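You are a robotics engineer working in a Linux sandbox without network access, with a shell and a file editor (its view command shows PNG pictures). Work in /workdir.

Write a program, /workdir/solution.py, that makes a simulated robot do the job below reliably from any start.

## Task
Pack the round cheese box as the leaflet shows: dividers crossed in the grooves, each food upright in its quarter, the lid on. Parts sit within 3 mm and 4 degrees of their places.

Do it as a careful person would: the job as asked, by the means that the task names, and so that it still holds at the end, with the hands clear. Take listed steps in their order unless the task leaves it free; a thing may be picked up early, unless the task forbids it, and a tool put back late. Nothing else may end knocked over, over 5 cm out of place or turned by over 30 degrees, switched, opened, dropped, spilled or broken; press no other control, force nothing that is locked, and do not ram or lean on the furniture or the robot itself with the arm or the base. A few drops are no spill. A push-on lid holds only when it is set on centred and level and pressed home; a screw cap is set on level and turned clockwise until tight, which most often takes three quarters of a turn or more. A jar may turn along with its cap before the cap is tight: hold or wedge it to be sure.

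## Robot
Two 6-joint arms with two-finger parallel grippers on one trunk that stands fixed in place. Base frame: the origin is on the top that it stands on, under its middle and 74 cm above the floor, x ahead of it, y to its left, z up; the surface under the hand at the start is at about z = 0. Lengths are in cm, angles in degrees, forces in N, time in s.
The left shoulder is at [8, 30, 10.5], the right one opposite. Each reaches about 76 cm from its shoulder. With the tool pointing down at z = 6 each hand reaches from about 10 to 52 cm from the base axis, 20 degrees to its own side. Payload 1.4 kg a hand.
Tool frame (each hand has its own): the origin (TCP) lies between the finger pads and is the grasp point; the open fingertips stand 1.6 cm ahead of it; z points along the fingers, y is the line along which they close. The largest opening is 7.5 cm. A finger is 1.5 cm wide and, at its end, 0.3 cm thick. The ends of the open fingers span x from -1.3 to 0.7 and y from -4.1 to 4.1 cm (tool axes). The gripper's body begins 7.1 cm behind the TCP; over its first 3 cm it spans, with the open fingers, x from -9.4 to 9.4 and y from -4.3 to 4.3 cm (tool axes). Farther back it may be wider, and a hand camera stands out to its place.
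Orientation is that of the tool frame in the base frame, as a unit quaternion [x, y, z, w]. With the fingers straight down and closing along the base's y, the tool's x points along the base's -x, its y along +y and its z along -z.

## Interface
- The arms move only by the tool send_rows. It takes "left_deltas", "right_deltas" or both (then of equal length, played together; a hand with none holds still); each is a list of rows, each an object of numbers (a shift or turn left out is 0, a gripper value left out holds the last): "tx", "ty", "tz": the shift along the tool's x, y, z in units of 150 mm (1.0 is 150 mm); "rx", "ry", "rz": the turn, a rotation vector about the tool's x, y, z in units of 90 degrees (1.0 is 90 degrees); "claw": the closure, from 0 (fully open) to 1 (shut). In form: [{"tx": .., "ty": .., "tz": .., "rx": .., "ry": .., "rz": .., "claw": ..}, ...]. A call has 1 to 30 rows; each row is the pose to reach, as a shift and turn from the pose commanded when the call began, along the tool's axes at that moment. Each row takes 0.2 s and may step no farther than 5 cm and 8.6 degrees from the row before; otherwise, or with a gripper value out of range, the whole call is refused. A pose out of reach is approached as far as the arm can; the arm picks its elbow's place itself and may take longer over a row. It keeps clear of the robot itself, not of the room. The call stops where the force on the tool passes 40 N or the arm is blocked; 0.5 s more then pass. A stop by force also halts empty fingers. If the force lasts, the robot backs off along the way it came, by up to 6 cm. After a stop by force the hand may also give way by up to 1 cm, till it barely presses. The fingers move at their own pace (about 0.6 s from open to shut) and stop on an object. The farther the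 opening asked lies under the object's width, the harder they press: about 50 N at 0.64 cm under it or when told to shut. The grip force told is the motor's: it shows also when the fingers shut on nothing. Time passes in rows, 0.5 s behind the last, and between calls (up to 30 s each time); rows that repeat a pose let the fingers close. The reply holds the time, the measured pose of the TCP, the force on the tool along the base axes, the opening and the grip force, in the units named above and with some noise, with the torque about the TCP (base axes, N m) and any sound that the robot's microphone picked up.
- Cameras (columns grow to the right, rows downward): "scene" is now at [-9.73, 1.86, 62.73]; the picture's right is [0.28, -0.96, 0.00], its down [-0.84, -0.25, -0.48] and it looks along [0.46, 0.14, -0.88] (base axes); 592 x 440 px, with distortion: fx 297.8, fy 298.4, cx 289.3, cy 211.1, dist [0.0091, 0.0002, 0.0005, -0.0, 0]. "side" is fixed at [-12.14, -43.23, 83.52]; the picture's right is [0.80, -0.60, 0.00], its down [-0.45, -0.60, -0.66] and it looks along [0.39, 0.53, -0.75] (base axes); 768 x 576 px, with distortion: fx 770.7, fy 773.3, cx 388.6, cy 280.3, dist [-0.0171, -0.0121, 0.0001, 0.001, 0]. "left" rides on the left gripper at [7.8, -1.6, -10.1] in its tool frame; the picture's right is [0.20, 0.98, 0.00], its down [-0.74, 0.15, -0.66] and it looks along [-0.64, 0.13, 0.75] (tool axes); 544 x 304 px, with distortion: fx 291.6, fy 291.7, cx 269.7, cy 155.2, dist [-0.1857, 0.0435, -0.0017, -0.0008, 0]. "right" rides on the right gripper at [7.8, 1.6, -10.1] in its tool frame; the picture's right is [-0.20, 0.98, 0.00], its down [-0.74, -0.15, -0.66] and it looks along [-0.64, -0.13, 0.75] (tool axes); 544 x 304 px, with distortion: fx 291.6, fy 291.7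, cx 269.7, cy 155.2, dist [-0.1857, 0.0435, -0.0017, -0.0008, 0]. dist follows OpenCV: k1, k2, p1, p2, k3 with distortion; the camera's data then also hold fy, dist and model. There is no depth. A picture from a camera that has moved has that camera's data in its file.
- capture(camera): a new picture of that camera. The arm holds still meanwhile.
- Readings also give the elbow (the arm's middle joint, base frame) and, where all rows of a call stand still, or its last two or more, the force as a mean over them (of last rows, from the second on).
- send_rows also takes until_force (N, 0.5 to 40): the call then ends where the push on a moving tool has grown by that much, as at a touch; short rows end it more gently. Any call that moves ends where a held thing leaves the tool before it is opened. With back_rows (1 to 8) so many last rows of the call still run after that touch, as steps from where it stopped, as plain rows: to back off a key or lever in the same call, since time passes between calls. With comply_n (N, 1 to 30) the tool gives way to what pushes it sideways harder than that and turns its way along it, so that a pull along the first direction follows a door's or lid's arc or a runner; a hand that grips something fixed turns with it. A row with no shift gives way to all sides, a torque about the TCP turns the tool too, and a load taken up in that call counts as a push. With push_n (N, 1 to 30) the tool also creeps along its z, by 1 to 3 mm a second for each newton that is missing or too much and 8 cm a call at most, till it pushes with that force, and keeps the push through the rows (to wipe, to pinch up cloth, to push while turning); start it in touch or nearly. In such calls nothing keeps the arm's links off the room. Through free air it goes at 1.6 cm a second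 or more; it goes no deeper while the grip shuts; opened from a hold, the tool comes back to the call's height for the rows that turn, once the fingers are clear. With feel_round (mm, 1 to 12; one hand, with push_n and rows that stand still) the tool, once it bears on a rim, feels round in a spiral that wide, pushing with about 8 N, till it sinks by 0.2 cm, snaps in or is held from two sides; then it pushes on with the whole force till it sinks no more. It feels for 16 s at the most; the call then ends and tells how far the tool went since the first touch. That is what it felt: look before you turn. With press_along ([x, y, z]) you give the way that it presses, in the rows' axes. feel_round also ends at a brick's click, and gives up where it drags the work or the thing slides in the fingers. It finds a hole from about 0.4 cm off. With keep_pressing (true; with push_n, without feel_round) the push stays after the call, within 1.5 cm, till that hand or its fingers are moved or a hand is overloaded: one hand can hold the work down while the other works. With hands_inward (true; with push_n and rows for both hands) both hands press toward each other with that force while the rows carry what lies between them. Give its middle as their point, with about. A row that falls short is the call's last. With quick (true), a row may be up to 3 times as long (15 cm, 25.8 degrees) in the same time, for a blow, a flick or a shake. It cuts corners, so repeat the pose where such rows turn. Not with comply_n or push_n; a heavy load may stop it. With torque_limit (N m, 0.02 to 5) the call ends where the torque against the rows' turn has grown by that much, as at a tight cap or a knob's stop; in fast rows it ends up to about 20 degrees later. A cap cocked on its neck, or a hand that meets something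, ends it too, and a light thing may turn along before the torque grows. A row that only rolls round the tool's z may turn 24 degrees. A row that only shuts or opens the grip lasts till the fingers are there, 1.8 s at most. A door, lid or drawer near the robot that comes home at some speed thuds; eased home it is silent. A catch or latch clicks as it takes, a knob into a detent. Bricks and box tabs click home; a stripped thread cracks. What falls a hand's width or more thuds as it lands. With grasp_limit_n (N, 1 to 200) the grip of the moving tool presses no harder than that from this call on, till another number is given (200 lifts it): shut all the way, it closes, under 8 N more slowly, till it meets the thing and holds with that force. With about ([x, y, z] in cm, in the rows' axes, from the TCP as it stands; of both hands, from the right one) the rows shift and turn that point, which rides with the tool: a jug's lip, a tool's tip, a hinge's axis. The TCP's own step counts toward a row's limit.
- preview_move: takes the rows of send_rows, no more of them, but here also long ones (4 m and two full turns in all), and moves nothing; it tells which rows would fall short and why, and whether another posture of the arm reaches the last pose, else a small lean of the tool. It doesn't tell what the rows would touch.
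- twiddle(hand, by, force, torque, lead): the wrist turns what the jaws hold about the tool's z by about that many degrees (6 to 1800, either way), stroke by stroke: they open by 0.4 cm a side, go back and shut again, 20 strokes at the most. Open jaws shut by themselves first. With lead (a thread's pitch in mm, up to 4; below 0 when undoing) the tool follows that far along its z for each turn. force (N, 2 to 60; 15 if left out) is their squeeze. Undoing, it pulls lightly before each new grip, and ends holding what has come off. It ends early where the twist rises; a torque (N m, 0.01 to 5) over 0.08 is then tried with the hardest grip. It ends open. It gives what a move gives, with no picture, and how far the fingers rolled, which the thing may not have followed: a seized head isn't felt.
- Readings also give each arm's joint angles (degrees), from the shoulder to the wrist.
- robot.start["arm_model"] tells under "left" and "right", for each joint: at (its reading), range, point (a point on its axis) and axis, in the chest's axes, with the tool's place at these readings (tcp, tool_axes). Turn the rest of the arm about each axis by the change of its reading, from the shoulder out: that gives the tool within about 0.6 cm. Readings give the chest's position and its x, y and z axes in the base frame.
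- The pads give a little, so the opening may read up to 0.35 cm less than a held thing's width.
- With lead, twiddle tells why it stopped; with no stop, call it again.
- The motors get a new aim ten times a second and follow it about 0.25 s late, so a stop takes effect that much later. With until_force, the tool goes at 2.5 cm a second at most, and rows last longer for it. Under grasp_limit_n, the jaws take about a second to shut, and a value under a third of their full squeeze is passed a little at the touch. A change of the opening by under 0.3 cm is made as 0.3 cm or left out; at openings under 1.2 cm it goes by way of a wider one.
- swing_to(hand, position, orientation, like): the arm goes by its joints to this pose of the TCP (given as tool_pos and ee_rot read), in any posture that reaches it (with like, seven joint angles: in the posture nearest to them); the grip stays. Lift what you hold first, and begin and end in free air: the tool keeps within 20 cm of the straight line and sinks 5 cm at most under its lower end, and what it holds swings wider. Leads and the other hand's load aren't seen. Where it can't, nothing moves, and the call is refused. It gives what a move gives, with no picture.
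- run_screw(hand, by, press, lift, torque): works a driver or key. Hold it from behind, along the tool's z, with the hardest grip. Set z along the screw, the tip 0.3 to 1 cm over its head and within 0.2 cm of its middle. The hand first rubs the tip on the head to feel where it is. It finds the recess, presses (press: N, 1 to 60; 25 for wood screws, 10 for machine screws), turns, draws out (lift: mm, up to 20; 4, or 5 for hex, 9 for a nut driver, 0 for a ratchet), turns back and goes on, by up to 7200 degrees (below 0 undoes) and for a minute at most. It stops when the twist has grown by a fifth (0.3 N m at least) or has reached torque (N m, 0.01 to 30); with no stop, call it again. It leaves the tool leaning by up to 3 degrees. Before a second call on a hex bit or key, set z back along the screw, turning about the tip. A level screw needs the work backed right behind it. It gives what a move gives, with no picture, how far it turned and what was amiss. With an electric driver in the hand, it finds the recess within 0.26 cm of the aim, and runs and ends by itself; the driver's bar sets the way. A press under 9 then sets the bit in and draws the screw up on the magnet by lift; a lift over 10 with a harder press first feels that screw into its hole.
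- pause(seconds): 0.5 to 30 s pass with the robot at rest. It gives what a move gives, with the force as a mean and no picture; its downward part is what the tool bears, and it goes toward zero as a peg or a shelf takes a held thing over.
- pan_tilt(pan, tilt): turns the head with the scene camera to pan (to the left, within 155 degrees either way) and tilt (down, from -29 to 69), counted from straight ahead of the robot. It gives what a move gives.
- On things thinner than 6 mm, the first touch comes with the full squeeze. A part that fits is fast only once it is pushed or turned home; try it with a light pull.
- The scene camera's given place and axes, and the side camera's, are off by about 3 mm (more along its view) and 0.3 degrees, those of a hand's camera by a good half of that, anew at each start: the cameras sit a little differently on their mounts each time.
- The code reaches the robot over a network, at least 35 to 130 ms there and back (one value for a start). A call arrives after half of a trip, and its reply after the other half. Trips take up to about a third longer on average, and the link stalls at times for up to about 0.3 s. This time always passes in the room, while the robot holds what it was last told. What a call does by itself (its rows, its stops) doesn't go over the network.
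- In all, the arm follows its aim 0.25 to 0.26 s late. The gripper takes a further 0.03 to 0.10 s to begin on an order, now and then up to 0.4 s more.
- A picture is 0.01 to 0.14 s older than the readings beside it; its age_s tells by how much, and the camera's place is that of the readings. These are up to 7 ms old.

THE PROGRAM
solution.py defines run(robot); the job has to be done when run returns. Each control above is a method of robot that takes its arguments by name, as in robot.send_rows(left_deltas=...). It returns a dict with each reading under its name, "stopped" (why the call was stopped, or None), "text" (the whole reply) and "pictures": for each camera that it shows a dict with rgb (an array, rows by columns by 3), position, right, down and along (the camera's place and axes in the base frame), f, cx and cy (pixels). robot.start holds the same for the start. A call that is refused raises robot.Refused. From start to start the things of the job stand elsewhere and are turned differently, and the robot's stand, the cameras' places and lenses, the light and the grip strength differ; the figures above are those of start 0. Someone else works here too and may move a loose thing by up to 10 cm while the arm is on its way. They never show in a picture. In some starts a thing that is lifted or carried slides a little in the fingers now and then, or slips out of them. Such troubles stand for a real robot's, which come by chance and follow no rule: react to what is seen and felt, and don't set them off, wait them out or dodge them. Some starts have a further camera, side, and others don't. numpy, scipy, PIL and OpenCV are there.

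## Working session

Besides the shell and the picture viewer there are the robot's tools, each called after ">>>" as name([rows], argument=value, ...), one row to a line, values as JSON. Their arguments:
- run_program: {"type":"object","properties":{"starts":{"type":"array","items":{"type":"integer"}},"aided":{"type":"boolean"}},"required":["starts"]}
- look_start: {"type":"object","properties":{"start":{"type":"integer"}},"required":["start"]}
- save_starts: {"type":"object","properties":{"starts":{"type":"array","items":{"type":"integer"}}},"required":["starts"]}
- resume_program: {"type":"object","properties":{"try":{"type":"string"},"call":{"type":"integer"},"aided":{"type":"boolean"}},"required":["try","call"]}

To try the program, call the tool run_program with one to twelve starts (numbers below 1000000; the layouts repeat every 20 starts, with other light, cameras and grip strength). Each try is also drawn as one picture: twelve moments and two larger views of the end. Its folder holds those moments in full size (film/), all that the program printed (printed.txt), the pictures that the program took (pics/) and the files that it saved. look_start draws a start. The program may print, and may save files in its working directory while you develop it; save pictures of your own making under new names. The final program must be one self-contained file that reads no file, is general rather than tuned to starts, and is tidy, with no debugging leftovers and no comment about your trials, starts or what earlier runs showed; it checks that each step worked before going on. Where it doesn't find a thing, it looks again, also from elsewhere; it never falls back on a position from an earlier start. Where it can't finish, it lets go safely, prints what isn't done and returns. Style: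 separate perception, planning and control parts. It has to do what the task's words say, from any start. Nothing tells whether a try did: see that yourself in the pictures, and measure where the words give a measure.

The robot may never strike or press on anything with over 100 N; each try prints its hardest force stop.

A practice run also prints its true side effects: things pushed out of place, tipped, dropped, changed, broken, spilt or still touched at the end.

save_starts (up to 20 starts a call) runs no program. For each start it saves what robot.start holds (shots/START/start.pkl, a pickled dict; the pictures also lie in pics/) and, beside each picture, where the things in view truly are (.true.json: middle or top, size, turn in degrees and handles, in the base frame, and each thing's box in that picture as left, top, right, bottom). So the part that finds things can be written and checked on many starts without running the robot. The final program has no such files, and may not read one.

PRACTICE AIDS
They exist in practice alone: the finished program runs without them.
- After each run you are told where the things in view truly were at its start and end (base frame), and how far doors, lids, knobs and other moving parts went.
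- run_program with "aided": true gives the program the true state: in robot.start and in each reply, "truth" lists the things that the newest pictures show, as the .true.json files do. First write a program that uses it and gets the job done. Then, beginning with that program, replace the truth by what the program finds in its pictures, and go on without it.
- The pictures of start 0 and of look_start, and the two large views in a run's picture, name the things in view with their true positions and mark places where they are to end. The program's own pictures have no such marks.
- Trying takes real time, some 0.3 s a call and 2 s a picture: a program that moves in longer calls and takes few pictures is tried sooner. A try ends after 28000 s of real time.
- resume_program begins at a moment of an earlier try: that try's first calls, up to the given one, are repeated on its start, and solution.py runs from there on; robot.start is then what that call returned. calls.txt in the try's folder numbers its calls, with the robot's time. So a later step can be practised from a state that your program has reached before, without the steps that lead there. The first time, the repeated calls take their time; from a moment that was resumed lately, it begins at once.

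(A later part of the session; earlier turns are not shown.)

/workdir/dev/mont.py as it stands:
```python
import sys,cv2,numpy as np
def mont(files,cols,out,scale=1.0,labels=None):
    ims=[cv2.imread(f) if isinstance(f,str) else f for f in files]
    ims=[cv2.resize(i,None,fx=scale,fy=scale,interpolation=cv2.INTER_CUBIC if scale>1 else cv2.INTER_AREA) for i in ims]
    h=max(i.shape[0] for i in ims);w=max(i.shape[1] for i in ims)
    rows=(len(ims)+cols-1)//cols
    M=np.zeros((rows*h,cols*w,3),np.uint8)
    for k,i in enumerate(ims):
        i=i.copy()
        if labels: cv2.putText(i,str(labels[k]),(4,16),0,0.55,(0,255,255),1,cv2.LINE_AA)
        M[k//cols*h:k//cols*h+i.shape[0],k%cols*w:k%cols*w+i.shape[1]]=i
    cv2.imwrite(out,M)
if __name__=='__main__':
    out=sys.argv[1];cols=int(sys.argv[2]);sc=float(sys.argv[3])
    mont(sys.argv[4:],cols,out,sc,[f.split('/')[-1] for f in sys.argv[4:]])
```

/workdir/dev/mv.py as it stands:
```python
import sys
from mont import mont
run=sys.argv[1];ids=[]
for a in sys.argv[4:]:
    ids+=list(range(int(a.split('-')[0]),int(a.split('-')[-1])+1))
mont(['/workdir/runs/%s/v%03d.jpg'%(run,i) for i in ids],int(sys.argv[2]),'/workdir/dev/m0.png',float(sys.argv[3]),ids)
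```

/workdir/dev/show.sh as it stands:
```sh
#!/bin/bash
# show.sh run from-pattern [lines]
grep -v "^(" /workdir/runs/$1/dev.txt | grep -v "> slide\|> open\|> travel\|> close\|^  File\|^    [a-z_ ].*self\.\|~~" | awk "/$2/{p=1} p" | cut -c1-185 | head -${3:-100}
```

```bash
cd /workdir/dev; cat harness.py; ./show.sh 018_start121 "#75 t162" 90
```

```text
# ---------------- dev harness (not part of the final program)
import pickle, time, traceback, functools
TN={'box':'round cheese box','divider with its notch up':'notched divider A','divider with its notch down':'notched divider B','cheddar':'waxed cheddar truckle','crackers':'cracker stack','goat cheese':'herb goat cheese','jar':'fig chutney jar','lid':'round box lid','leaflet':'picnic cheese box leaflet'}
def _sn(t): return {'divider with its notch up':'A','divider with its notch down':'B','goat cheese':'goat'}.get(t.name,t.name)
def _v(a,d=2): return '['+' '.join('%.*f'%(d,x) for x in a)+']'
def _T(T):
    return _v(T[:3,3])+'y%.1f p%.1f r%.1f'%tool_angles(T)
class _Dev:
    f=None;log=[];job=None;npic=0;im=None;truth={};depth=0;t=0;ncall=0
def _L(*a):
    print(' '*_Dev.depth+' '.join(map(str,a)),file=_Dev.f,flush=True)
class _Robot:
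    def __init__(s,r):
        s.r=r;s.start=r.start;s.Refused=r.Refused;_Dev.log.append(('start',{},r.start));s.note(r.start)
    def note(s,o):
        _Dev.t=o.get('time',_Dev.t)
        if o.get('truth'):
            for x in o['truth']['things'] if isinstance(o['truth'],dict) else o['truth']:
                n=x['name']
                if n=='notched divider': n+=' A' if x['tilt']<90 else ' B'
                _Dev.truth[n]=x
    def __getattr__(s,n):
        f=getattr(s.r,n)
        def g(**k):
            _Dev.ncall+=1
            try: o=f(**k)
            except s.Refused as e:
                _L('REFUSED',n,e);raise
            _Dev.log.append((n,k,o));s.note(o)
            if n=='send_rows':
                h='left' if 'left_deltas' in k else 'right';rows=k[h+'_deltas']
                extra=[l for l in o['text'].split('\n') if any(w in l for w in ('sound','heard','reach','short','thud','click'))]
                _L('#%d t%.0f'%(_Dev.ncall,o['time']),h[0],len(rows),'rows',{a:b for a,b in k.items() if 'deltas' not in a} or '',rows[0].get('claw',''),'rd',_T(read_tool(o,h)),'F',_v(o[h+'_wrist_force'],0),'w',o[h+'_grip_width'],o[h+'_finger_force'],o['stopped'] or '',extra or '')
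            return o
        return g
def _flush():
    if _Dev.im is not None: cv2.imwrite('v%03d.jpg'%_Dev.npic,_Dev.im,[1,92]);_Dev.im=None
def _wrap(cls,name,after=None):
    f=getattr(cls,name)
    @functools.wraps(f)
    def g(s,*a,**k):
        _L('>',name,*[_sn(x) if isinstance(x,Thing) else x if isinstance(x,(str,float,int)) else _T(x) if getattr(x,'shape',0)==(4,4) else '%s %s'%(x.hand,_T(x.grip)) if isinstance(x,Grasp) else '' for x in a])
        _Dev.depth+=1
        try: r=f(s,*a,**k)
        except Setback as e:
            if not hasattr(e,'told'): e.told=1;_L('SETBACK',e)
            raise
        finally: _Dev.depth-=1
        if after: after(s,r,*a)
        return r
    setattr(cls,name,g)
_view=Vision.view
def _view2(s,c,p):
    _flush();_Dev.npic+=1;v=_view(s,c,p);im=p['rgb'][...,::-1].copy();im[v.free==0]=im[v.free==0]//4*3
    _Dev.im=cv2.resize(im,None,fx=1.5,fy=1.5,interpolation=cv2.INTER_CUBIC);_L('PIC',_Dev.npic,c,'#%d'%_Dev.ncall);return v
Vision.view=_view2
_run=Search.run
def _run2(s,*a):
    _Dev.fit=(s,_run(s,*a));return _Dev.fit[1]
Search.run=_run2
def _true(t):
    x=_Dev.truth.get(TN[t.name])
    return x and (np.array(x['centre']),x['yaw'],x['tilt'])
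def _rel(t):
    j=_Dev.job;B=j.belief
    if j.box not in B.carrier or t is j.leaflet or t not in B.carrier: return ''
    T=B.relative(t,j.box) if t is not j.box else B.place(t);c=apply(T,Z[None]*t.height/2)[0];s='est %s tilt%.1f'%(_v(c),tilt_of(T))+(' yaw%.1f'%heading(T[:,0]) if t.symmetry or t is j.box else '')
    a,b=_true(t),_true(j.box)
    if a and b:
        if t is j.box: s+=' TRUE %s yaw%s'%(_v(a[0],1),a[1])
        else: s+=' err %s tilt%s'%(_v(c-(a[0]-b[0]*(1,1,0))@B.place(j.box)[:3,:3]),a[2])
    return s
_obs=Vision.observe
def _obs2(s,view,thing,doubt=np.zeros(6)):
    _Dev.fit=(None,None);r=_obs(s,view,thing,doubt);se,f=_Dev.fit
    if f is not None:
        e=se.model(f.pose)[0];q=view.project(f.pose,e[:,:3]);q=q[view.shows(q)]
        for a in q: cv2.circle(_Dev.im,tuple(np.round((a+.5)*1.5-.5).astype(int)),0 if r else 1,(0,255,0) if r else (0,0,255),-1)
        off=untwist(invert(se.expected)@f.pose)
        if doubt.any() or not r: _L('  obs',_sn(thing),'ok' if r else 'FAIL','n%d q%.2f c%.2f'%(f.edges_seen,f.edges_found,f.colour),'off',_v(off[:3]),_v(off[3:],1),_rel(thing))
    elif doubt.any(): _L('  obs',_sn(thing),'out of view')
    return r
Vision.observe=_obs2
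def _found(name,k):
    f=getattr(Vision,name)
    def g(s,*a):
        r=f(s,*a);thing=a[1];view=a[0][-1] if k else a[0]
        if r:
            e=s.search(view,thing);q=view.project(e.expected,e.model(e.expected)[0][:,:3])
            for a in q[view.shows(q)]: cv2.circle(_Dev.im,tuple(np.round((a+.5)*1.5-.5).astype(int)),0,(255,0,255),-1)
        _L('  '+name.upper(),_sn(thing),r and _v(s.belief.middle(thing))+_v(s.belief.place(thing)[:3,2]),r and _rel(thing));return r
    setattr(Vision,name,g)
_found('discover',0);_found('locate',1)
_rt=Planner.route
def _rt2(s,hand,a,b,step):
    t0=time.process_time();T=_rt(s,hand,a,b,step);sh=s.shortfall(hand,np.concatenate([a[None],T]))
    if sh>.15 or time.process_time()-t0>.4: _L('ROUTE short %.2f cpu %.1f'%(sh,time.process_time()-t0))
    return T
Planner.route=_rt2
for _n in ('travel','slide','open','close','push','back_off'): _wrap(Arm,_n)
_wrap(Arm,'settle',lambda s,r,T,*a:_L('  settled',_v(s.pose[:3,3]-T[:3,3]),_v(untwist(invert(T)@s.pose)[3:],1)))
for _n in [n for n in vars(Job) if callable(getattr(Job,n)) and n not in ('__init__','look','expect','middle','tool_over','goal','misfit','run','is_packed','rest','face','missing','stands_loose','fits','seat','turn_for','vantages','check_hold','lift','is_in_box','transfer','holder','is_held_well','lid_is_on','find','doubt','read','way_in')]:
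    _wrap(Job,_n,(lambda s,r,p,*a:(_L('PACKED',_sn(p),_v(s.misfit(p)),_rel(p)),_Dev.sum.append('%s %.2f/%.2f/%.1f'%(_sn(p)[:2],*s.misfit(p))))) if _n=='pack' else None)
def run(robot):
    _Dev.f=open('dev.txt','w');_Dev.log=[];_Dev.sum=[];_Dev.joint=[];_Dev.npic=_Dev.ncall=_Dev.depth=0;_Dev.truth={};t0=time.process_time()
    try:
        _Dev.job=Job(_Robot(robot));_Dev.job.run()
    except Exception:
        _L(traceback.format_exc());print(traceback.format_exc()[-120:])
    finally:
        _flush();B=_Dev.job.belief
        for k in B.slots:
            if isinstance(k,tuple): _L(k,_v(B.value(k,None)))
        print(' '.join(_Dev.sum),'t%.0f cpu%.0f pics%d calls%d'%(_Dev.t,time.process_time()-t0,_Dev.npic,_Dev.ncall))
        pickle.dump(_Dev.log,open('log.pkl','wb'))
      #75 t162 l 2 rows   rd [29.04 10.13 8.89]y2.1 p37.4 r5.6 F [-2 2 2] w 0.35 36.7  
      settled [0.04 -0.06 0.05] [0.1 -0.1 -0.1]
    #76 t164 l 6 rows   rd [29.30 10.03 7.83]y2.5 p38.3 r5.1 F [-1 -1 3] w 0.35 37.0  
   PIC 26 left #77
     obs box ok n236 q0.83 c0.70 off [0.13 0.57 0.03] [0.1 -0.0 0.1] est [32.18 10.16 2.80] tilt0.1 yaw-83.1 TRUE [32.0 9.9 2.8] yaw-83.0
     obs B ok n26 q0.70 cnan off [0.26 0.00 0.30] [-0.1 -3.9 0.1] est [0.07 -0.27 6.56] tilt1.3 yaw90.0 err [0.06 -0.37 -0.04] tilt174
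    #78 t166 l 7 rows   rd [29.17 10.09 11.87]y2.3 p38.0 r5.4 F [0 1 -1] w 0.35 36.5  
   > watch B
     #79 t171 r 24 rows  0.0 rd [32.57 -4.74 20.97]y87.5 p35.1 r1.9 F [1 1 1] w 7.49 0.0  ['right hand out of reach, approached as far as the arm can: row 20 (row 20: the arm would meet
     SETBACK the right hand was stopped: out of reach
> work
 > withdraw
 > pack B
   #80 t176 r 23 rows   rd [30.35 -30.03 29.76]y-5.4 p49.8 r5.0 F [0 0 2] w 7.49 0.0  
  PIC 27 left #81
    obs B ok n30 q0.89 cnan off [0.26 -0.00 0.22] [-0.1 -3.1 0.0] est [0.01 -0.42 10.58] tilt1.1 yaw90.3 err [0.03 -0.32 -0.02] tilt174
  > place_divider B [0.00 0.00 0.00]y180.0 p0.0 r180.0
   > carry B [32.24 10.19 0.50]y-173.3 p-0.0 r179.9 box
     #82 t178 l 3 rows   rd [29.40 10.20 11.69]y1.3 p36.7 r6.2 F [-0 -0 -1] w 0.35 36.6  
    PIC 28 left #83
      obs box ok n247 q0.85 c0.82 off [-0.16 0.10 0.03] [-0.1 -0.0 0.0] est [32.26 10.21 2.80] tilt0.0 yaw-83.3 TRUE [32.0 10.0 2.8] yaw-83.0
      obs B ok n30 q0.90 cnan off [0.22 0.00 0.22] [-0.0 -3.0 0.1] est [0.00 -0.22 10.35] tilt0.2 yaw89.9 err [-0.00 -0.32 -0.05] tilt176
   PIC 29 scene #84
     obs box ok n204 q0.70 c0.81 off [-0.06 -0.10 -0.07] [-0.0 -0.0 -0.2] est [32.24 10.23 2.80] tilt0.0 yaw-83.4 TRUE [32.0 10.0 2.8] yaw-83.0
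   > line_up B [0.00 0.00 0.00]y180.0 p0.0 r180.0
     #85 t181 l 5 rows   rd [29.53 10.33 8.76]y1.3 p36.7 r6.2 F [-1 -1 0] w 0.35 37.3  
    PIC 30 left #86
      obs box ok n235 q0.81 c0.74 off [-0.03 -0.03 0.05] [0.2 -0.1 -0.1] est [32.23 10.23 2.80] tilt0.0 yaw-83.4 TRUE [32.0 10.0 2.8] yaw-83.0
      obs B ok n30 q0.83 cnan off [0.25 -0.00 0.21] [-0.1 -3.1 0.0] est [-0.12 -0.03 7.43] tilt0.1 yaw90.1 err [-0.03 -0.24 -0.07] tilt175
    PIC 31 scene #87
      obs box ok n215 q0.68 c0.82 off [-0.05 -0.01 -0.14] [-0.0 -0.0 -0.2] est [32.22 10.25 2.80] tilt0.0 yaw-83.4 TRUE [32.0 10.0 2.8] yaw-83.0
      obs B out of view
    > settle [28.68 9.83 8.73]y6.3 p34.8 r0.1 0.07
      #88 t183 l 2 rows   rd [29.48 10.28 8.71]y1.2 p36.6 r6.5 F [-1 2 -1] w 0.35 37.2  
      #89 t184 l 2 rows   rd [29.51 10.29 8.72]y1.2 p36.6 r6.5 F [-0 0 -1] w 0.35 36.7  
      #90 t185 l 2 rows   rd [29.51 10.25 8.80]y1.3 p36.6 r6.3 F [-1 0 -1] w 0.35 36.2  
      settled [-0.02 0.02 -0.03] [-0.2 0.2 0.1]
    #91 t187 l 7 rows   rd [29.70 10.02 7.75]y1.9 p37.7 r5.2 F [-1 -1 5] w 0.35 37.1  
   PIC 32 left #92
     obs box ok n231 q0.84 c0.76 off [0.12 0.20 0.04] [0.2 -0.1 -0.1] est [32.24 10.24 2.80] tilt0.0 yaw-83.5 TRUE [32.3 9.9 2.8] yaw-83.0
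     obs B ok n24 q0.74 cnan off [0.19 0.01 0.31] [-0.0 -3.2 0.1] est [0.12 0.09 6.43] tilt1.0 yaw90.0 err [0.10 -0.21 -0.27] tilt172
   > push [28.69 9.83 3.92]y6.2 p34.8 r0.1 5
    #93 t190 l 13 rows {'until_force': 16}  rd [30.06 9.73 5.56]y1.8 p39.4 r4.8 F [-2 3 0] w 0.35 37.5 stopped in row 13 (left hand): the force on the tool changed by as much as was ask
   PIC 33 left #94
     obs box ok n236 q0.82 c0.88 off [0.34 0.47 -0.01] [-0.1 0.1 -0.6] est [32.75 9.94 2.80] tilt0.0 yaw-84.1 TRUE [32.7 9.8 2.8] yaw-83.0
     obs B out of view
    #95 t193 l 9 rows   rd [30.24 9.43 12.22]y2.8 p41.3 r3.4 F [0 1 -2] w 0.35 37.2  
   > watch B
     #96 t198 r 24 rows  0.0 rd [33.04 -4.51 21.09]y89.4 p35.4 r2.9 F [-2 -1 -1] w 7.49 0.0  ['right hand out of reach, approached as far as the arm can: row 21 (row 21: the arm would m
     SETBACK the right hand was stopped: out of reach
> work
 > withdraw
 > pack B
   #97 t204 r 24 rows   rd [30.18 -29.84 30.06]y-4.6 p50.3 r4.7 F [0 1 1] w 7.49 0.2  
  PIC 34 left #98
    obs B ok n30 q0.59 cnan off [0.22 -0.03 -0.16] [-0.0 -0.8 0.1] est [0.59 0.05 11.20] tilt4.9 yaw89.8 err [0.15 -0.30 -0.80] tilt159
  > place_divider B [0.00 0.00 0.00]y180.0 p0.0 r180.0
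   > carry B [32.83 9.98 0.50]y-173.6 p-0.0 r180.0 box
     #99 t205 l 3 rows   rd [30.28 9.70 11.95]y2.0 p38.1 r5.0 F [-2 2 -2] w 0.35 37.8  
    PIC 35 left #100
      obs box ok n238 q0.86 c0.75 off [-0.13 0.14 0.02] [-0.1 -0.1 0.2] est [32.86 10.00 2.80] tilt0.0 yaw-83.5 TRUE [32.7 9.7 2.8] yaw-83.0
      obs B ok n31 q0.57 cnan off [0.31 -0.02 0.10] [-0.1 -4.5 0.1] est [0.34 -0.00 10.70] tilt1.6 yaw89.8 err [0.10 -0.38 -0.70] tilt162
   PIC 36 scene #101
     obs box ok n204 q0.70 c0.81 off [-0.02 -0.07 0.01] [-0.0 -0.0 -0.2] est [32.86 10.01 2.80] tilt0.0 yaw-83.5 TRUE [32.7 9.7 2.8] yaw-83.0
   > line_up B [0.00 0.00 0.00]y180.0 p0.0 r180.0
     #102 t208 l 5 rows   rd [30.42 9.78 9.01]y1.8 p37.7 r5.3 F [-2 -0 0] w 0.35 37.0  
    PIC 37 left #103
      obs box ok n227 q0.79 c0.76 off [-0.04 -0.01 0.02] [0.1 0.0 -0.0] est [32.88 10.01 2.80] tilt0.0 yaw-83.5 TRUE [32.7 9.7 2.8] yaw-83.0
      obs B ok n31 q0.77 cnan off [0.38 -0.01 0.37] [-0.1 -6.7 0.2] est [0.25 0.17 7.74] tilt1.3 yaw89.9 err [0.08 -0.41 -0.76] tilt162
    PIC 38 scene #104
      obs box ok n218 q0.69 c0.82 off [-0.04 -0.03 -0.03] [-0.1 -0.1 -0.2] est [32.88 10.02 2.80] tilt0.0 yaw-83.5 TRUE [32.7 9.7 2.8] yaw-83.0
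      obs B out of view
    > settle [29.37 9.62 8.73]y6.1 p34.7 r0.2 0.07
      #105 t210 l 2 rows   rd [30.30 9.90 8.84]y1.6 p37.2 r5.8 F [-2 2 -1] w 0.35 37.0  
      #106 t211 l 2 rows   rd [30.26 9.91 8.83]y1.4 p37.1 r5.8 F [0 1 -1] w 0.35 37.9  
      #107 t212 l 2 rows   rd [30.36 9.84 8.91]y1.6 p37.1 r5.8 F [-1 1 -1] w 0.35 37.6  
      #108 t213 l 2 rows   rd [30.33 9.81 8.91]y1.4 p37.2 r5.8 F [-0 1 -0] w 0.35 37.7  
      #109 t214 l 2 rows   rd [30.33 9.81 8.91]y1.4 p37.2 r5.8 F [-1 1 -0] w 0.35 37.3  
      #110 t215 l 2 rows   rd [30.35 9.82 8.87]y1.4 p37.1 r5.9 F [-1 0 -1] w 0.35 37.1  
      #111 t216 l 2 rows   rd [30.35 9.82 8.87]y1.5 p37.1 r5.9 F [-1 0 -0] w 0.35 37.5  
      settled [0.14 -0.16 0.04] [0.2 -0.4 -0.2]
    #112 t218 l 7 rows   rd [30.42 9.79 7.37]y1.6 p37.2 r5.8 F [0 0 1] w 0.35 37.3  
   PIC 39 left #113
     obs box ok n229 q0.80 c0.76 off [0.00 -0.03 -0.00] [0.1 0.0 -1.0] est [32.89 10.02 2.80] tilt0.0 yaw-83.5 TRUE [32.7 9.7 2.8] yaw-83.0
     obs B ok n22 q0.67 cnan off [0.20 0.00 0.25] [-0.0 -2.7 0.1] est [0.22 0.19 6.07] tilt0.7 yaw90.0 err [0.06 -0.40 -0.73] tilt163
   > push [29.36 9.62 3.93]y6.0 p34.7 r0.2 5
    #114 t222 l 13 rows {'until_force': 16}  rd [31.24 9.47 5.67]y2.5 p39.9 r4.4 F [-0 1 -0] w 0.35 36.9 stopped in row 13 (left hand): the force on the tool changed by as much as was a
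   PIC 40 left #115
     obs box ok n233 q0.80 c0.85 off [0.40 0.54 0.03] [-0.0 0.0 -0.4] est [33.46 9.70 2.80] tilt0.0 yaw-83.9 TRUE [33.3 9.4 2.8] yaw-83.0
     obs B out of view
```

```bash
cd /workdir/runs/018_start121; ls; cat printed.txt; grep -n "out of reach" dev.txt | cut -c1-500 | head -12
```

```text
calls.txt
dev.txt
film
film.png
log.pkl
pics
printed.txt
solution.py
v001.jpg
v002.jpg
v003.jpg
v004.jpg
v005.jpg
v006.jpg
v007.jpg
v008.jpg
v009.jpg
v010.jpg
v011.jpg
v012.jpg
v013.jpg
v014.jpg
v015.jpg
v016.jpg
v017.jpg
v018.jpg
v019.jpg
v020.jpg
v021.jpg
v022.jpg
v023.jpg
v024.jpg
v025.jpg
v026.jpg
v027.jpg
v028.jpg
v029.jpg
v030.jpg
v031.jpg
v032.jpg
v033.jpg
v034.jpg
v035.jpg
v036.jpg
v037.jpg
v038.jpg
v039.jpg
v040.jpg
v041.jpg
v042.jpg
v043.jpg
v044.jpg
v045.jpg
v046.jpg
v047.jpg
v048.jpg
v049.jpg
v050.jpg
v051.jpg
v052.jpg
v053.jpg
v054.jpg
v055.jpg
v056.jpg
v057.jpg
v058.jpg
v059.jpg
v060.jpg
v061.jpg
v062.jpg
v063.jpg
v064.jpg
v065.jpg
v066.jpg
v067.jpg
v068.jpg
v069.jpg
v070.jpg
v071.jpg
v072.jpg
v073.jpg
v074.jpg
v075.jpg
v076.jpg
v077.jpg
v078.jpg
v079.jpg
v080.jpg
v081.jpg
v082.jpg
v083.jpg
v084.jpg
v085.jpg
v086.jpg
v087.jpg
v088.jpg
v089.jpg
v090.jpg
v091.jpg
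v092.jpg
v093.jpg
v094.jpg
v095.jpg
v096.jpg
v097.jpg
v098.jpg
v099.jpg
v100.jpg
v101.jpg
v102.jpg
v103.jpg
v104.jpg
v105.jpg
v106.jpg
v107.jpg
v108.jpg
v109.jpg
v110.jpg
v111.jpg
v112.jpg
v113.jpg
v114.jpg
v115.jpg
v116.jpg
v117.jpg
v118.jpg
v119.jpg
v120.jpg
v121.jpg
v122.jpg
v123.jpg
v124.jpg
v125.jpg
v126.jpg
v127.jpg
v128.jpg
v129.jpg
Setback: the right hand was stopped: out of reach
Setback: the right hand was stopped: out of reach
Setback: the right hand was stopped: out of reach
Setback: the right hand was stopped: out of reach
Setback: the right hand was stopped: out of reach
Setback: the right hand was stopped: out of reach
Setback: the right hand was stopped: out of reach
Setback: the right hand was stopped: out of reach
Setback: the divider with its notch down did not go into its grooves
Setback: the divider with its notch down did not go into its grooves
Setback: the right hand was stopped: out of reach
Setback: the divider with its notch down did not go into its grooves
Setback: the divider with its notch down can't be brought to its place
Setback: the divider with its notch down can't be brought to its place
Not done: divider with its notch down, cheddar, crackers, goat cheese, jar, lid
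A 0.00/-0.00/0.0 t694 cpu68 pics129 calls415
212:     #79 t171 r 24 rows  0.0 rd [32.57 -4.74 20.97]y87.5 p35.1 r1.9 F [1 1 1] w 7.49 0.0  ['right hand out of reach, approached as far as the arm can: row 20 (row 20: the arm would meet the other arm; short by 0.6 cm and 2.0 degrees)']
213:     SETBACK the right hand was stopped: out of reach
261:     #96 t198 r 24 rows  0.0 rd [33.04 -4.51 21.09]y89.4 p35.4 r2.9 F [-2 -1 -1] w 7.49 0.0  ['right hand out of reach, approached as far as the arm can: row 21 (row 21: the arm would meet the other arm; short by 0.5 cm and 1.0 degrees)']
262:     SETBACK the right hand was stopped: out of reach
318:     #117 t230 r 25 rows  0.0 rd [34.19 -4.35 21.32]y91.4 p35.1 r1.9 F [4 1 4] w 7.49 0.1  ['right hand out of reach, approached as far as the arm can: row 22 (row 22: the arm would meet the other arm; short by 0.4 cm and 1.0 degrees)']
319:     SETBACK the right hand was stopped: out of reach
370:     #136 t257 r 25 rows  0.0 rd [35.28 -5.48 20.86]y90.6 p34.9 r2.4 F [3 2 2] w 7.49 0.0  ['right hand out of reach, approached as far as the arm can: row 22 (row 22: the arm would meet the other arm; short by 0.4 cm and 1.0 degrees)']
371:     SETBACK the right hand was stopped: out of reach
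375:   #137 t258 l 3 rows   rd [32.67 8.01 12.28]y5.7 p42.4 r-0.1 F [1 -1 -0] w 0.35 38.0  ['left hand out of reach, approached as far as the arm can: row 2 (row 2: the arm would meet the other arm; short by 0.5 cm and 1.0 degrees)']
376:   SETBACK the left hand was stopped: out of reach
424:     #155 t286 r 22 rows  0.0 rd [32.67 -6.79 22.05]y74.3 p35.2 r1.8 F [1 0 0] w 7.49 0.1  ['right hand out of reach, approached as far as the arm can: row 17 (row 17: the arm would meet the other arm; short by 0.5 cm and 1.0 degrees)']
425:     SETBACK the right hand was stopped: out of reach
```

```bash
cd /workdir/dev; ./show.sh 018_start121 "PACKED A" 48; python mv.py 018_start121 3 0.62 19 20 21 22 23 25 26 27 34
```

```text
 PACKED A [0.00 -0.00 0.00] est [-0.00 0.00 2.70] tilt0.0 yaw-0.0 err [0.10 -0.01 0.00] tilt0
 > pack B
  > pick B
    #50 t120 r 21 rows   rd [29.92 -29.85 30.10]y-5.1 p50.4 r4.4 F [-0 0 -2] w 7.49 0.0  
   > take B left [-3.52 0.00 3.61]y0.0 p35.0 r0.0  4.823664529979931
     #51 t125 l 21 rows  0.0 rd [21.68 66.26 13.32]y56.7 p20.7 r2.9 F [-2 -4 -2] w 7.49 0.0  
     #52 t130 l 21 rows  0.0 rd [53.42 20.84 11.37]y-34.3 p28.8 r2.5 F [-9 2 -4] w 7.49 0.0  
     #53 t135 l 20 rows  0.0 rd [43.13 -10.09 8.69]y-77.2 p32.4 r4.0 F [-1 1 -0] w 7.49 0.1  
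    PIC 19 left #54
      obs B ok n116 q0.79 c0.95 off [-0.04 -0.06 -0.05] [-0.2 0.0 -0.1] est [24.52 9.06 2.60] tilt0.1 yaw9.4 err [0.06 0.03 -0.02] tilt180
     #55 t136 l 3 rows  0.7866666666666666 rd [43.09 -9.95 6.60]y-76.7 p32.2 r3.4 F [0 -1 1] w 1.61 0.0  
    PIC 20 left #56
      obs B ok n94 q0.76 c0.89 off [-0.39 0.04 -0.02] [-0.1 -0.0 0.0] est [24.13 9.04 2.60] tilt0.1 yaw9.4 err [-0.33 0.00 -0.02] tilt180
    > settle [42.50 -9.27 6.99]y-73.7 p35.0 r0.0 0.15000000000000002
      #57 t138 l 2 rows   rd [43.12 -9.64 6.41]y-76.7 p32.2 r3.4 F [3 -3 0] w 1.61 0.0  
      settled [-0.03 0.01 -0.36] [0.2 0.2 -0.0]
     #58 t140 l 8 rows   rd [43.10 -9.72 3.99]y-76.6 p32.2 r3.5 F [1 -1 0] w 1.61 0.0  
    > settle [42.50 -9.27 3.99]y-73.7 p35.0 r0.0 0.13
      settled [-0.08 -0.05 0.22] [0.1 0.2 -0.1]
     #59 t142 l 7 rows {'grasp_limit_n': 40} 1.0 rd [43.20 -9.81 3.86]y-76.7 p32.5 r3.8 F [0 -1 0] w 0.35 36.6  
     #60 t143 l 1 rows   rd [43.20 -9.81 3.86]y-76.7 p32.5 r3.8 F [1 -1 2] w 0.35 36.6  
   #61 t146 l 10 rows   rd [43.12 -9.69 11.81]y-76.8 p32.4 r3.7 F [-2 2 -1] w 0.35 36.8  
  PIC 21 left #62
    obs B ok n30 q1.00 cnan off [0.19 -0.00 0.30] [0.1 0.8 0.1] est [24.24 9.06 10.61] tilt0.1 yaw9.4 err [-0.11 0.01 0.09] tilt180
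  > place_divider B [0.00 0.00 0.00]y180.0 p0.0 r180.0
   > carry B [31.62 10.22 0.50]y-173.1 p-0.0 r179.9 box
     #63 t151 l 21 rows   rd [28.93 9.85 11.88]y2.0 p37.2 r5.5 F [1 -2 1] w 0.35 36.3  
    PIC 22 left #64
      obs box ok n243 q0.89 c0.80 off [-0.04 0.18 0.20] [0.1 -0.2 -0.2] est [31.62 10.22 2.80] tilt0.0 yaw-83.1 TRUE [31.4 9.9 2.8] yaw-83.0
      obs B ok n30 q0.77 cnan off [0.03 -0.00 0.11] [0.0 0.9 0.0] est [0.28 -0.13 10.52] tilt0.2 yaw89.9 err [0.06 -0.30 0.22] tilt180
   PIC 23 scene #65
     obs box ok n203 q0.66 c0.81 off [0.02 -0.14 -0.08] [-0.0 0.0 -0.5] est [31.61 10.22 2.80] tilt0.0 yaw-83.1 TRUE [31.4 9.9 2.8] yaw-83.0
   > line_up B [0.00 0.00 0.00]y180.0 p0.0 r180.0
     #66 t154 l 5 rows   rd [29.11 10.10 9.05]y2.3 p37.4 r5.4 F [-1 -1 2] w 0.35 36.7  
    PIC 24 left #67
      obs box ok n234 q0.83 c0.75 off [-0.12 0.08 0.07] [0.2 0.0 -0.4] est [31.62 10.22 2.80] tilt0.0 yaw-83.2 TRUE [31.5 10.0 2.8] yaw-83.0
      obs B ok n30 q0.94 cnan off [0.11 0.00 0.16] [0.0 -0.4 0.0] est [0.13 0.06 7.71] tilt0.3 yaw90.0 err [0.01 -0.13 0.21] tilt179
    PIC 25 scene #68
      obs box ok n212 q0.68 c0.82 off [0.01 -0.04 0.01] [-0.0 0.0 -0.4] est [31.62 10.22 2.80] tilt0.1 yaw-83.2 TRUE [31.5 10.0 2.8] yaw-83.0
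      obs B out of view
    > settle [28.09 9.79 8.77]y6.8 p35.1 r-0.1 0.07
      #69 t156 l 2 rows   rd [29.07 10.09 9.03]y2.2 p37.4 r5.4 F [-0 -0 2] w 0.35 36.9  
      #70 t157 l 2 rows   rd [29.04 10.06 9.02]y2.2 p37.4 r5.4 F [-0 -2 2] w 0.35 36.7  
      #71 t158 l 2 rows   rd [29.06 10.11 8.98]y2.3 p37.5 r5.4 F [-0 -1 2] w 0.35 37.0  
      #72 t159 l 2 rows   rd [29.06 10.12 8.96]y2.1 p37.5 r5.4 F [-1 1 2] w 0.35 36.7  
      #73 t160 l 2 rows   rd [29.06 10.14 8.92]y2.1 p37.5 r5.4 F [-1 -1 2] w 0.35 36.4  
      #74 t161 l 2 rows   rd [29.05 10.14 8.92]y2.1 p37.5 r5.4 F [-0 -1 2] w 0.35 37.1  
      #75 t162 l 2 rows   rd [29.04 10.13 8.89]y2.1 p37.4 r5.6 F [-2 2 2] w 0.35 36.7  
```

View /workdir/dev/m0.png

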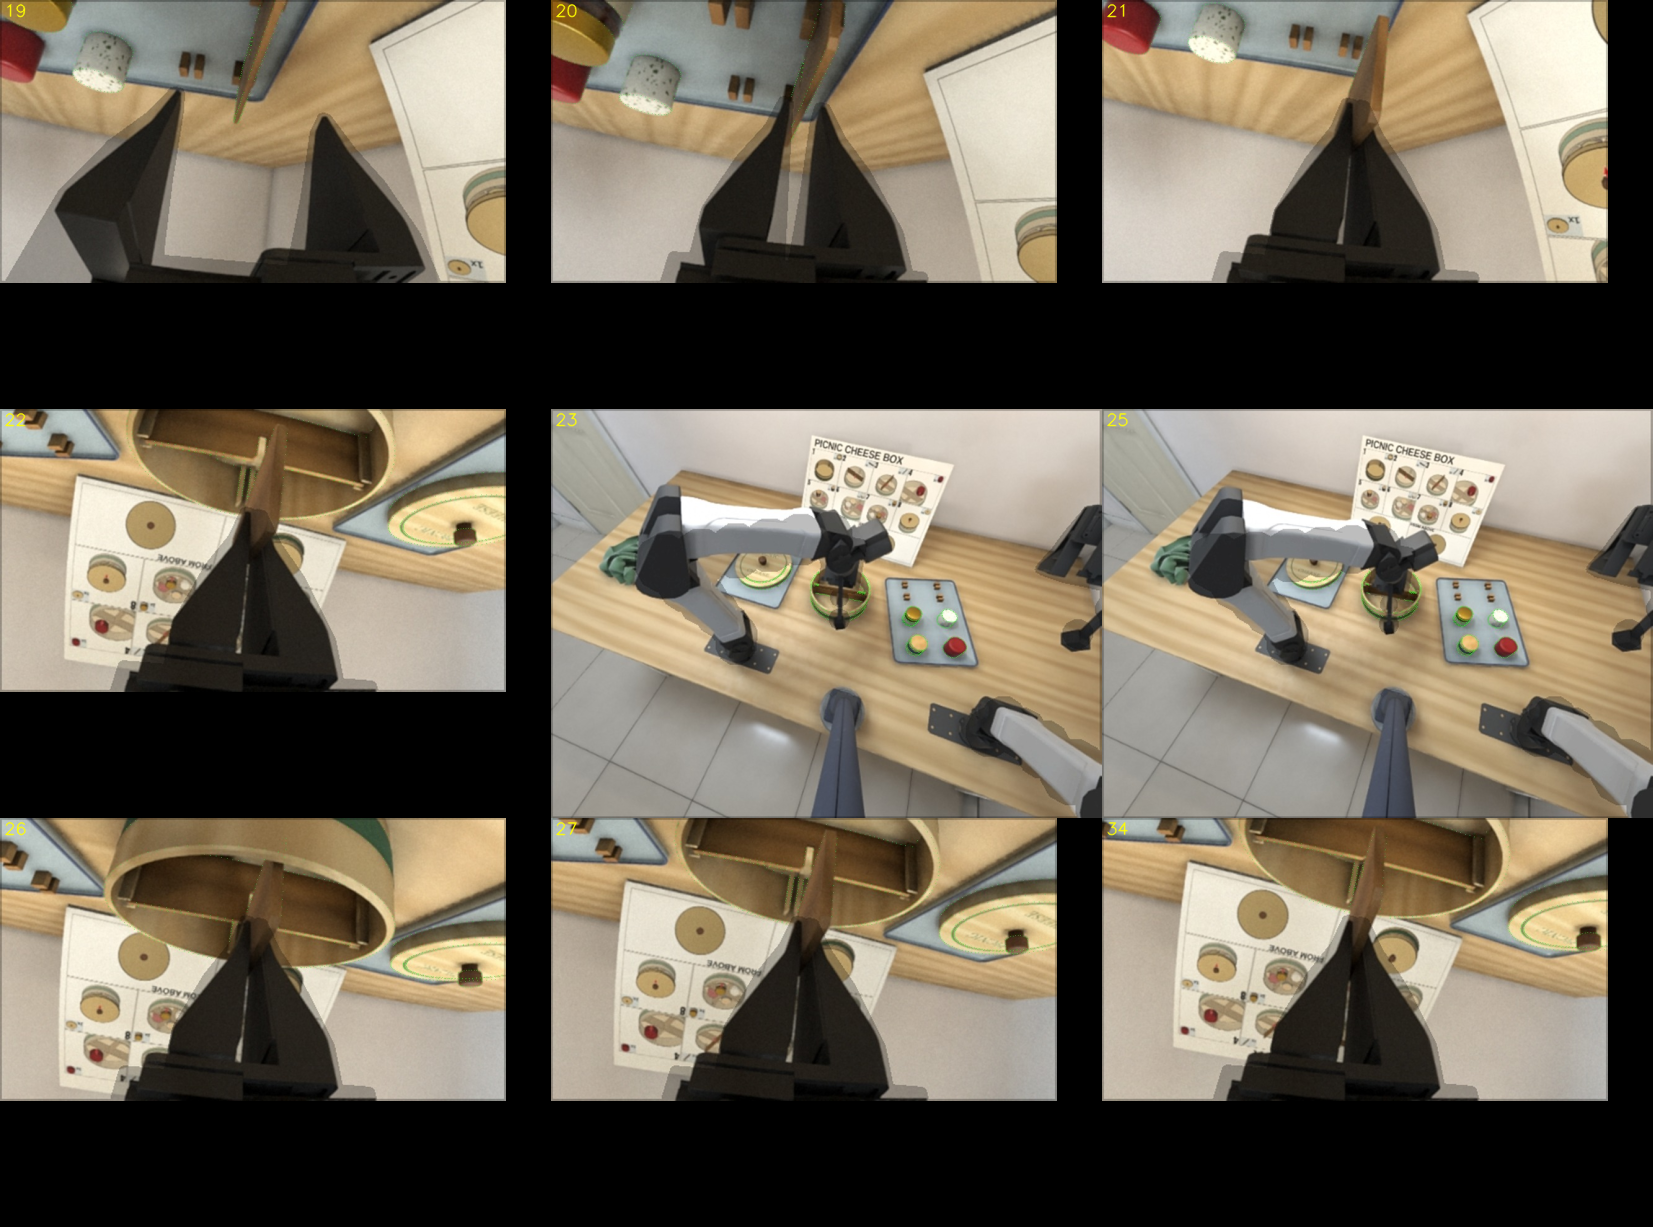

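```bash
cd /workdir/dev; cat rp.py; cat ed.py; cat build.py; cat x9.py; cat u2.py; grep -l "meet the other arm" ../runs/*/dev.txt
```

```text
"state(run, call): job (with the CURRENT code's classes) just before that call, and the log"
import pickle,os,numpy as np,sol
class Stop(BaseException): pass
def _raw(run,upto):
    log=pickle.load(open(f'/workdir/runs/{run}/log.pkl','rb'))
    src=open(f'/workdir/runs/{run}/solution.py').read();code=src.split('# ---------------- dev harness')[0]
    ns={'_L':lambda *a:0,'_sn':lambda t:t.name,'_v':lambda *a:'','_Dev':type('D',(),{'log':log})};exec(code,ns)
    if "open('log.pkl','wb'))" in src: exec(src.split("open('log.pkl','wb'))")[1],ns)
    class R:
        start=log[0][2];i=0
        class Refused(Exception): pass
        def __getattr__(s,n):
            def g(**k):
                if R.i+1>=upto or R.i+1>=len(log): raise Stop
                R.i+=1;assert log[R.i][0]==n,(R.i,n,log[R.i][0]);return log[R.i][2]
            return g
    ns['print']=lambda *a:0
    job=ns['_Dev'].job=ns['Job'](R())
    try: job.run()
    except Stop: pass
    return job,log
def state(run,call):
    fn=f'/tmp/st_{run}_{call}.pkl'
    if not os.path.exists(fn):
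        job,log=_raw(run,call)
        for o in [job,job.belief,job.vision,job.planner,job.box,job.leaflet,*job.parts,*job.arms.values(),*job.belief.linkages.values()]:
            o.__class__=getattr(sol,type(o).__name__)
            if hasattr(o,'robot'): o.robot=None
        pickle.dump((job,log[call][2]),open(fn,'wb'))
    job,o=pickle.load(open(fn,'rb'))
    for old,new in zip(job.parts,sol.leaflet_steps()): vars(old).update(vars(new))
    return job,o
def draw(view,B,V,thing,rgb,name=None,im=None):
    import cv2
    im=cv2.resize(rgb[...,::-1],None,fx=1.5,fy=1.5,interpolation=cv2.INTER_CUBIC) if im is None else im
    e=V.search(view,thing);q=view.project(e.expected,e.model(e.expected)[0][:,:3])
    for a in q[view.shows(q)]: cv2.circle(im,tuple(np.round((a+.5)*1.5-.5).astype(int)),1,(255,0,255),-1)
    if name: cv2.imwrite(name,im)
    return im
class F:
    def __init__(s,n):
        import glob
        s.p=glob.glob(f'/workdir/src/p{n}*.py')[0] if isinstance(n,int) else n;s.s=open(s.p).read()
    def rep(s,a,b):
        assert s.s.count(a)==1,(a,s.s.count(a));s.s=s.s.replace(a,b);s.save();return s
    def between(s,a,b,new):
        assert s.s.count(a)==1,(a,s.s.count(a))
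        i=s.s.index(a);j=s.s.index(b,i+1) if b else len(s.s);s.s=s.s[:i]+new+s.s[j:];s.save();return s
    def save(s): open(s.p,'w').write(s.s)
import glob,sys
src=''.join(open(f).read() for f in sorted(glob.glob('/workdir/src/p*.py'))).rstrip()+'\n'
open('/workdir/dev/sol.py','w').write(src)
if len(sys.argv)>1:
    if sys.argv[1]!='final':
        for f in sys.argv[1:]: src+='\n\n'+open(f'/workdir/dev/{f}.py').read()
    open('/workdir/solution.py','w').write(src)
# sabotage: drop parts at random moments of lifting or carrying
WHO='dividers'
_fo=Arm.follow
def _fo2(self,aims,**o):
    J=_Dev.job;B=self.belief;part=B.load(self.hand)
    if not hasattr(J,'_todo'):
        J._rnd=r=np.random.default_rng(int(abs(B.reading['left'][0,3])*1000))
        L={'dividers':J.dividers,'foods':J.foods+[J.lid],'all':J.parts}[WHO]
        J._todo={p:(r.choice([0,0,1,1,1,2]),r.uniform(.25,1)) for p in L};J._cnt={}
    if part in J._todo and len(aims)>2:
        k=J._cnt[part]=J._cnt.get(part,-1)+1
        if k>=J._todo[part][0]:
            n=max(1,int(len(aims)*J._todo.pop(part)[1]))
            _fo(self,aims[:n]);_L('SABOTAGE',_sn(part),k,n,len(aims),_v(B.middle(part)))
            self.open(self.span+.7);self.send(self.aim[None]);self.send(np.array([self.aim]*4),0)
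            raise Setback('the held thing left the tool (sabotage)')
    return _fo(self,aims,**o)
Arm.follow=_fo2
_pk=Job.pack
class _End(Exception): pass
def _pk2(self,part):
    if WHO=='dividers' and part in self.foods: raise _End
    return _pk(self,part)
Job.pack=_pk2
from rp import *
from sol import *
import sys
np.set_printoptions(precision=2,suppress=True,linewidth=200)
job,o=state(sys.argv[1],int(sys.argv[2]));B,V=job.belief,job.vision;h=sys.argv[3]
p=o['pictures'][h];v=V.view(h,p);part=B.load(h)
s=V.search(v,part,SLIPPED);print(part.name,s.in_view.sum(),len(s.in_view),s.blur,invert(s.expected)[:3,3])
e=part.edges(invert(s.expected)[:3,3]);print(v.shows(v.project(s.expected,e[:,:3])).sum(), s.unblocked(e[:,:3]).sum())
print(s.refine(np.zeros(6)))
im=draw(v,B,V,part,p['rgb']);cv2.imwrite('m0.png',im)
../runs/011_start21/dev.txt
../runs/011_start25/dev.txt
../runs/018_start121/dev.txt
```

```bash
cd /workdir/runs; for r in 012* 018*; do echo -n "$r: "; grep -c "> line_up [AB]" $r/dev.txt; done | tr '\n' ' '; echo; for r in 018*; do echo $r; grep -A8 "> take [AB]" $r/dev.txt | grep "> take" | cut -c1-70; grep "obs [AB] ok" $r/dev.txt | head -0; done
```

```text
012_start40: 0 012_start42: 0 012_start43: 0 012_start44: 0 012_start46: 0 012_start47: 0 012_start48: 0 012_start49: 0 012_start50: 0 012_start51: 0 012_start53: 0 012_start54: 0 018_start120: 2 018_start121: 20 018_start122: 2 018_start123: 2 018_start124: 2 018_start125: 2 018_start126: 2 018_start127: 2 018_start128: 2 018_start129: 2 018_start130: 2 018_start131: 2 
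018_start120
   > take A left [-3.88 0.00 3.75]y0.0 p25.0 r0.0  4.794706433965122
   > take B right [-3.88 0.00 3.75]y0.0 p25.0 r0.0  4.849017135985881
018_start121
   > take A right [1.80 0.00 3.69]y0.0 p30.0 r0.0  4.789472578702588
   > take B left [-3.52 0.00 3.61]y0.0 p35.0 r0.0  4.823664529979931
018_start122
   > take A right [-3.15 0.00 3.80]y0.0 p20.0 r0.0  4.803053615296541
   > take B left [-3.52 0.00 3.61]y0.0 p35.0 r0.0  4.821708854826514
018_start123
   > take A right [1.92 0.00 3.75]y0.0 p25.0 r0.0  4.793968667077911
   > take B right [-3.52 0.00 3.61]y0.0 p35.0 r0.0  4.836941657607856
018_start124
   > take A right [-3.28 0.00 3.75]y0.0 p25.0 r0.0  4.795889784458458
   > take B left [-3.52 0.00 3.61]y0.0 p35.0 r0.0  4.82525783267551
018_start125
   > take A right [-3.01 0.00 3.85]y0.0 p15.0 r0.0  4.79393309464829
   > take B right [-3.52 0.00 3.61]y0.0 p35.0 r0.0  4.842465495959642
018_start126
   > take A right [1.92 0.00 3.75]y0.0 p25.0 r0.0  4.790693181448884
   > take B right [-3.40 0.00 3.69]y0.0 p30.0 r0.0  4.829979782047909
018_start127
   > take A left [2.05 0.00 3.80]y0.0 p20.0 r0.0  4.796943358083218
   > take B left [2.65 0.00 3.80]y0.0 p20.0 r0.0  4.8221711267899146
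018_start128
   > take A right [-3.01 0.00 3.85]y0.0 p15.0 r0.0  4.789433667847138
   > take B right [-3.75 0.00 3.80]y0.0 p20.0 r0.0  4.8345576394839735
018_start129
   > take A right [-3.15 0.00 3.80]y0.0 p20.0 r0.0  4.80341102378756
   > take B right [-3.52 0.00 3.61]y0.0 p35.0 r0.0  4.819274768751601
018_start130
   > take A right [-3.28 0.00 3.75]y0.0 p25.0 r0.0  4.78836172893801
   > take B right [-3.75 0.00 3.80]y0.0 p20.0 r0.0  4.824151260676233
018_start131
   > take A left [-3.15 0.00 3.80]y0.0 p20.0 r0.0  4.787664879721314
   > take B left [-3.88 0.00 3.75]y0.0 p25.0 r0.0  4.848813039472021
```

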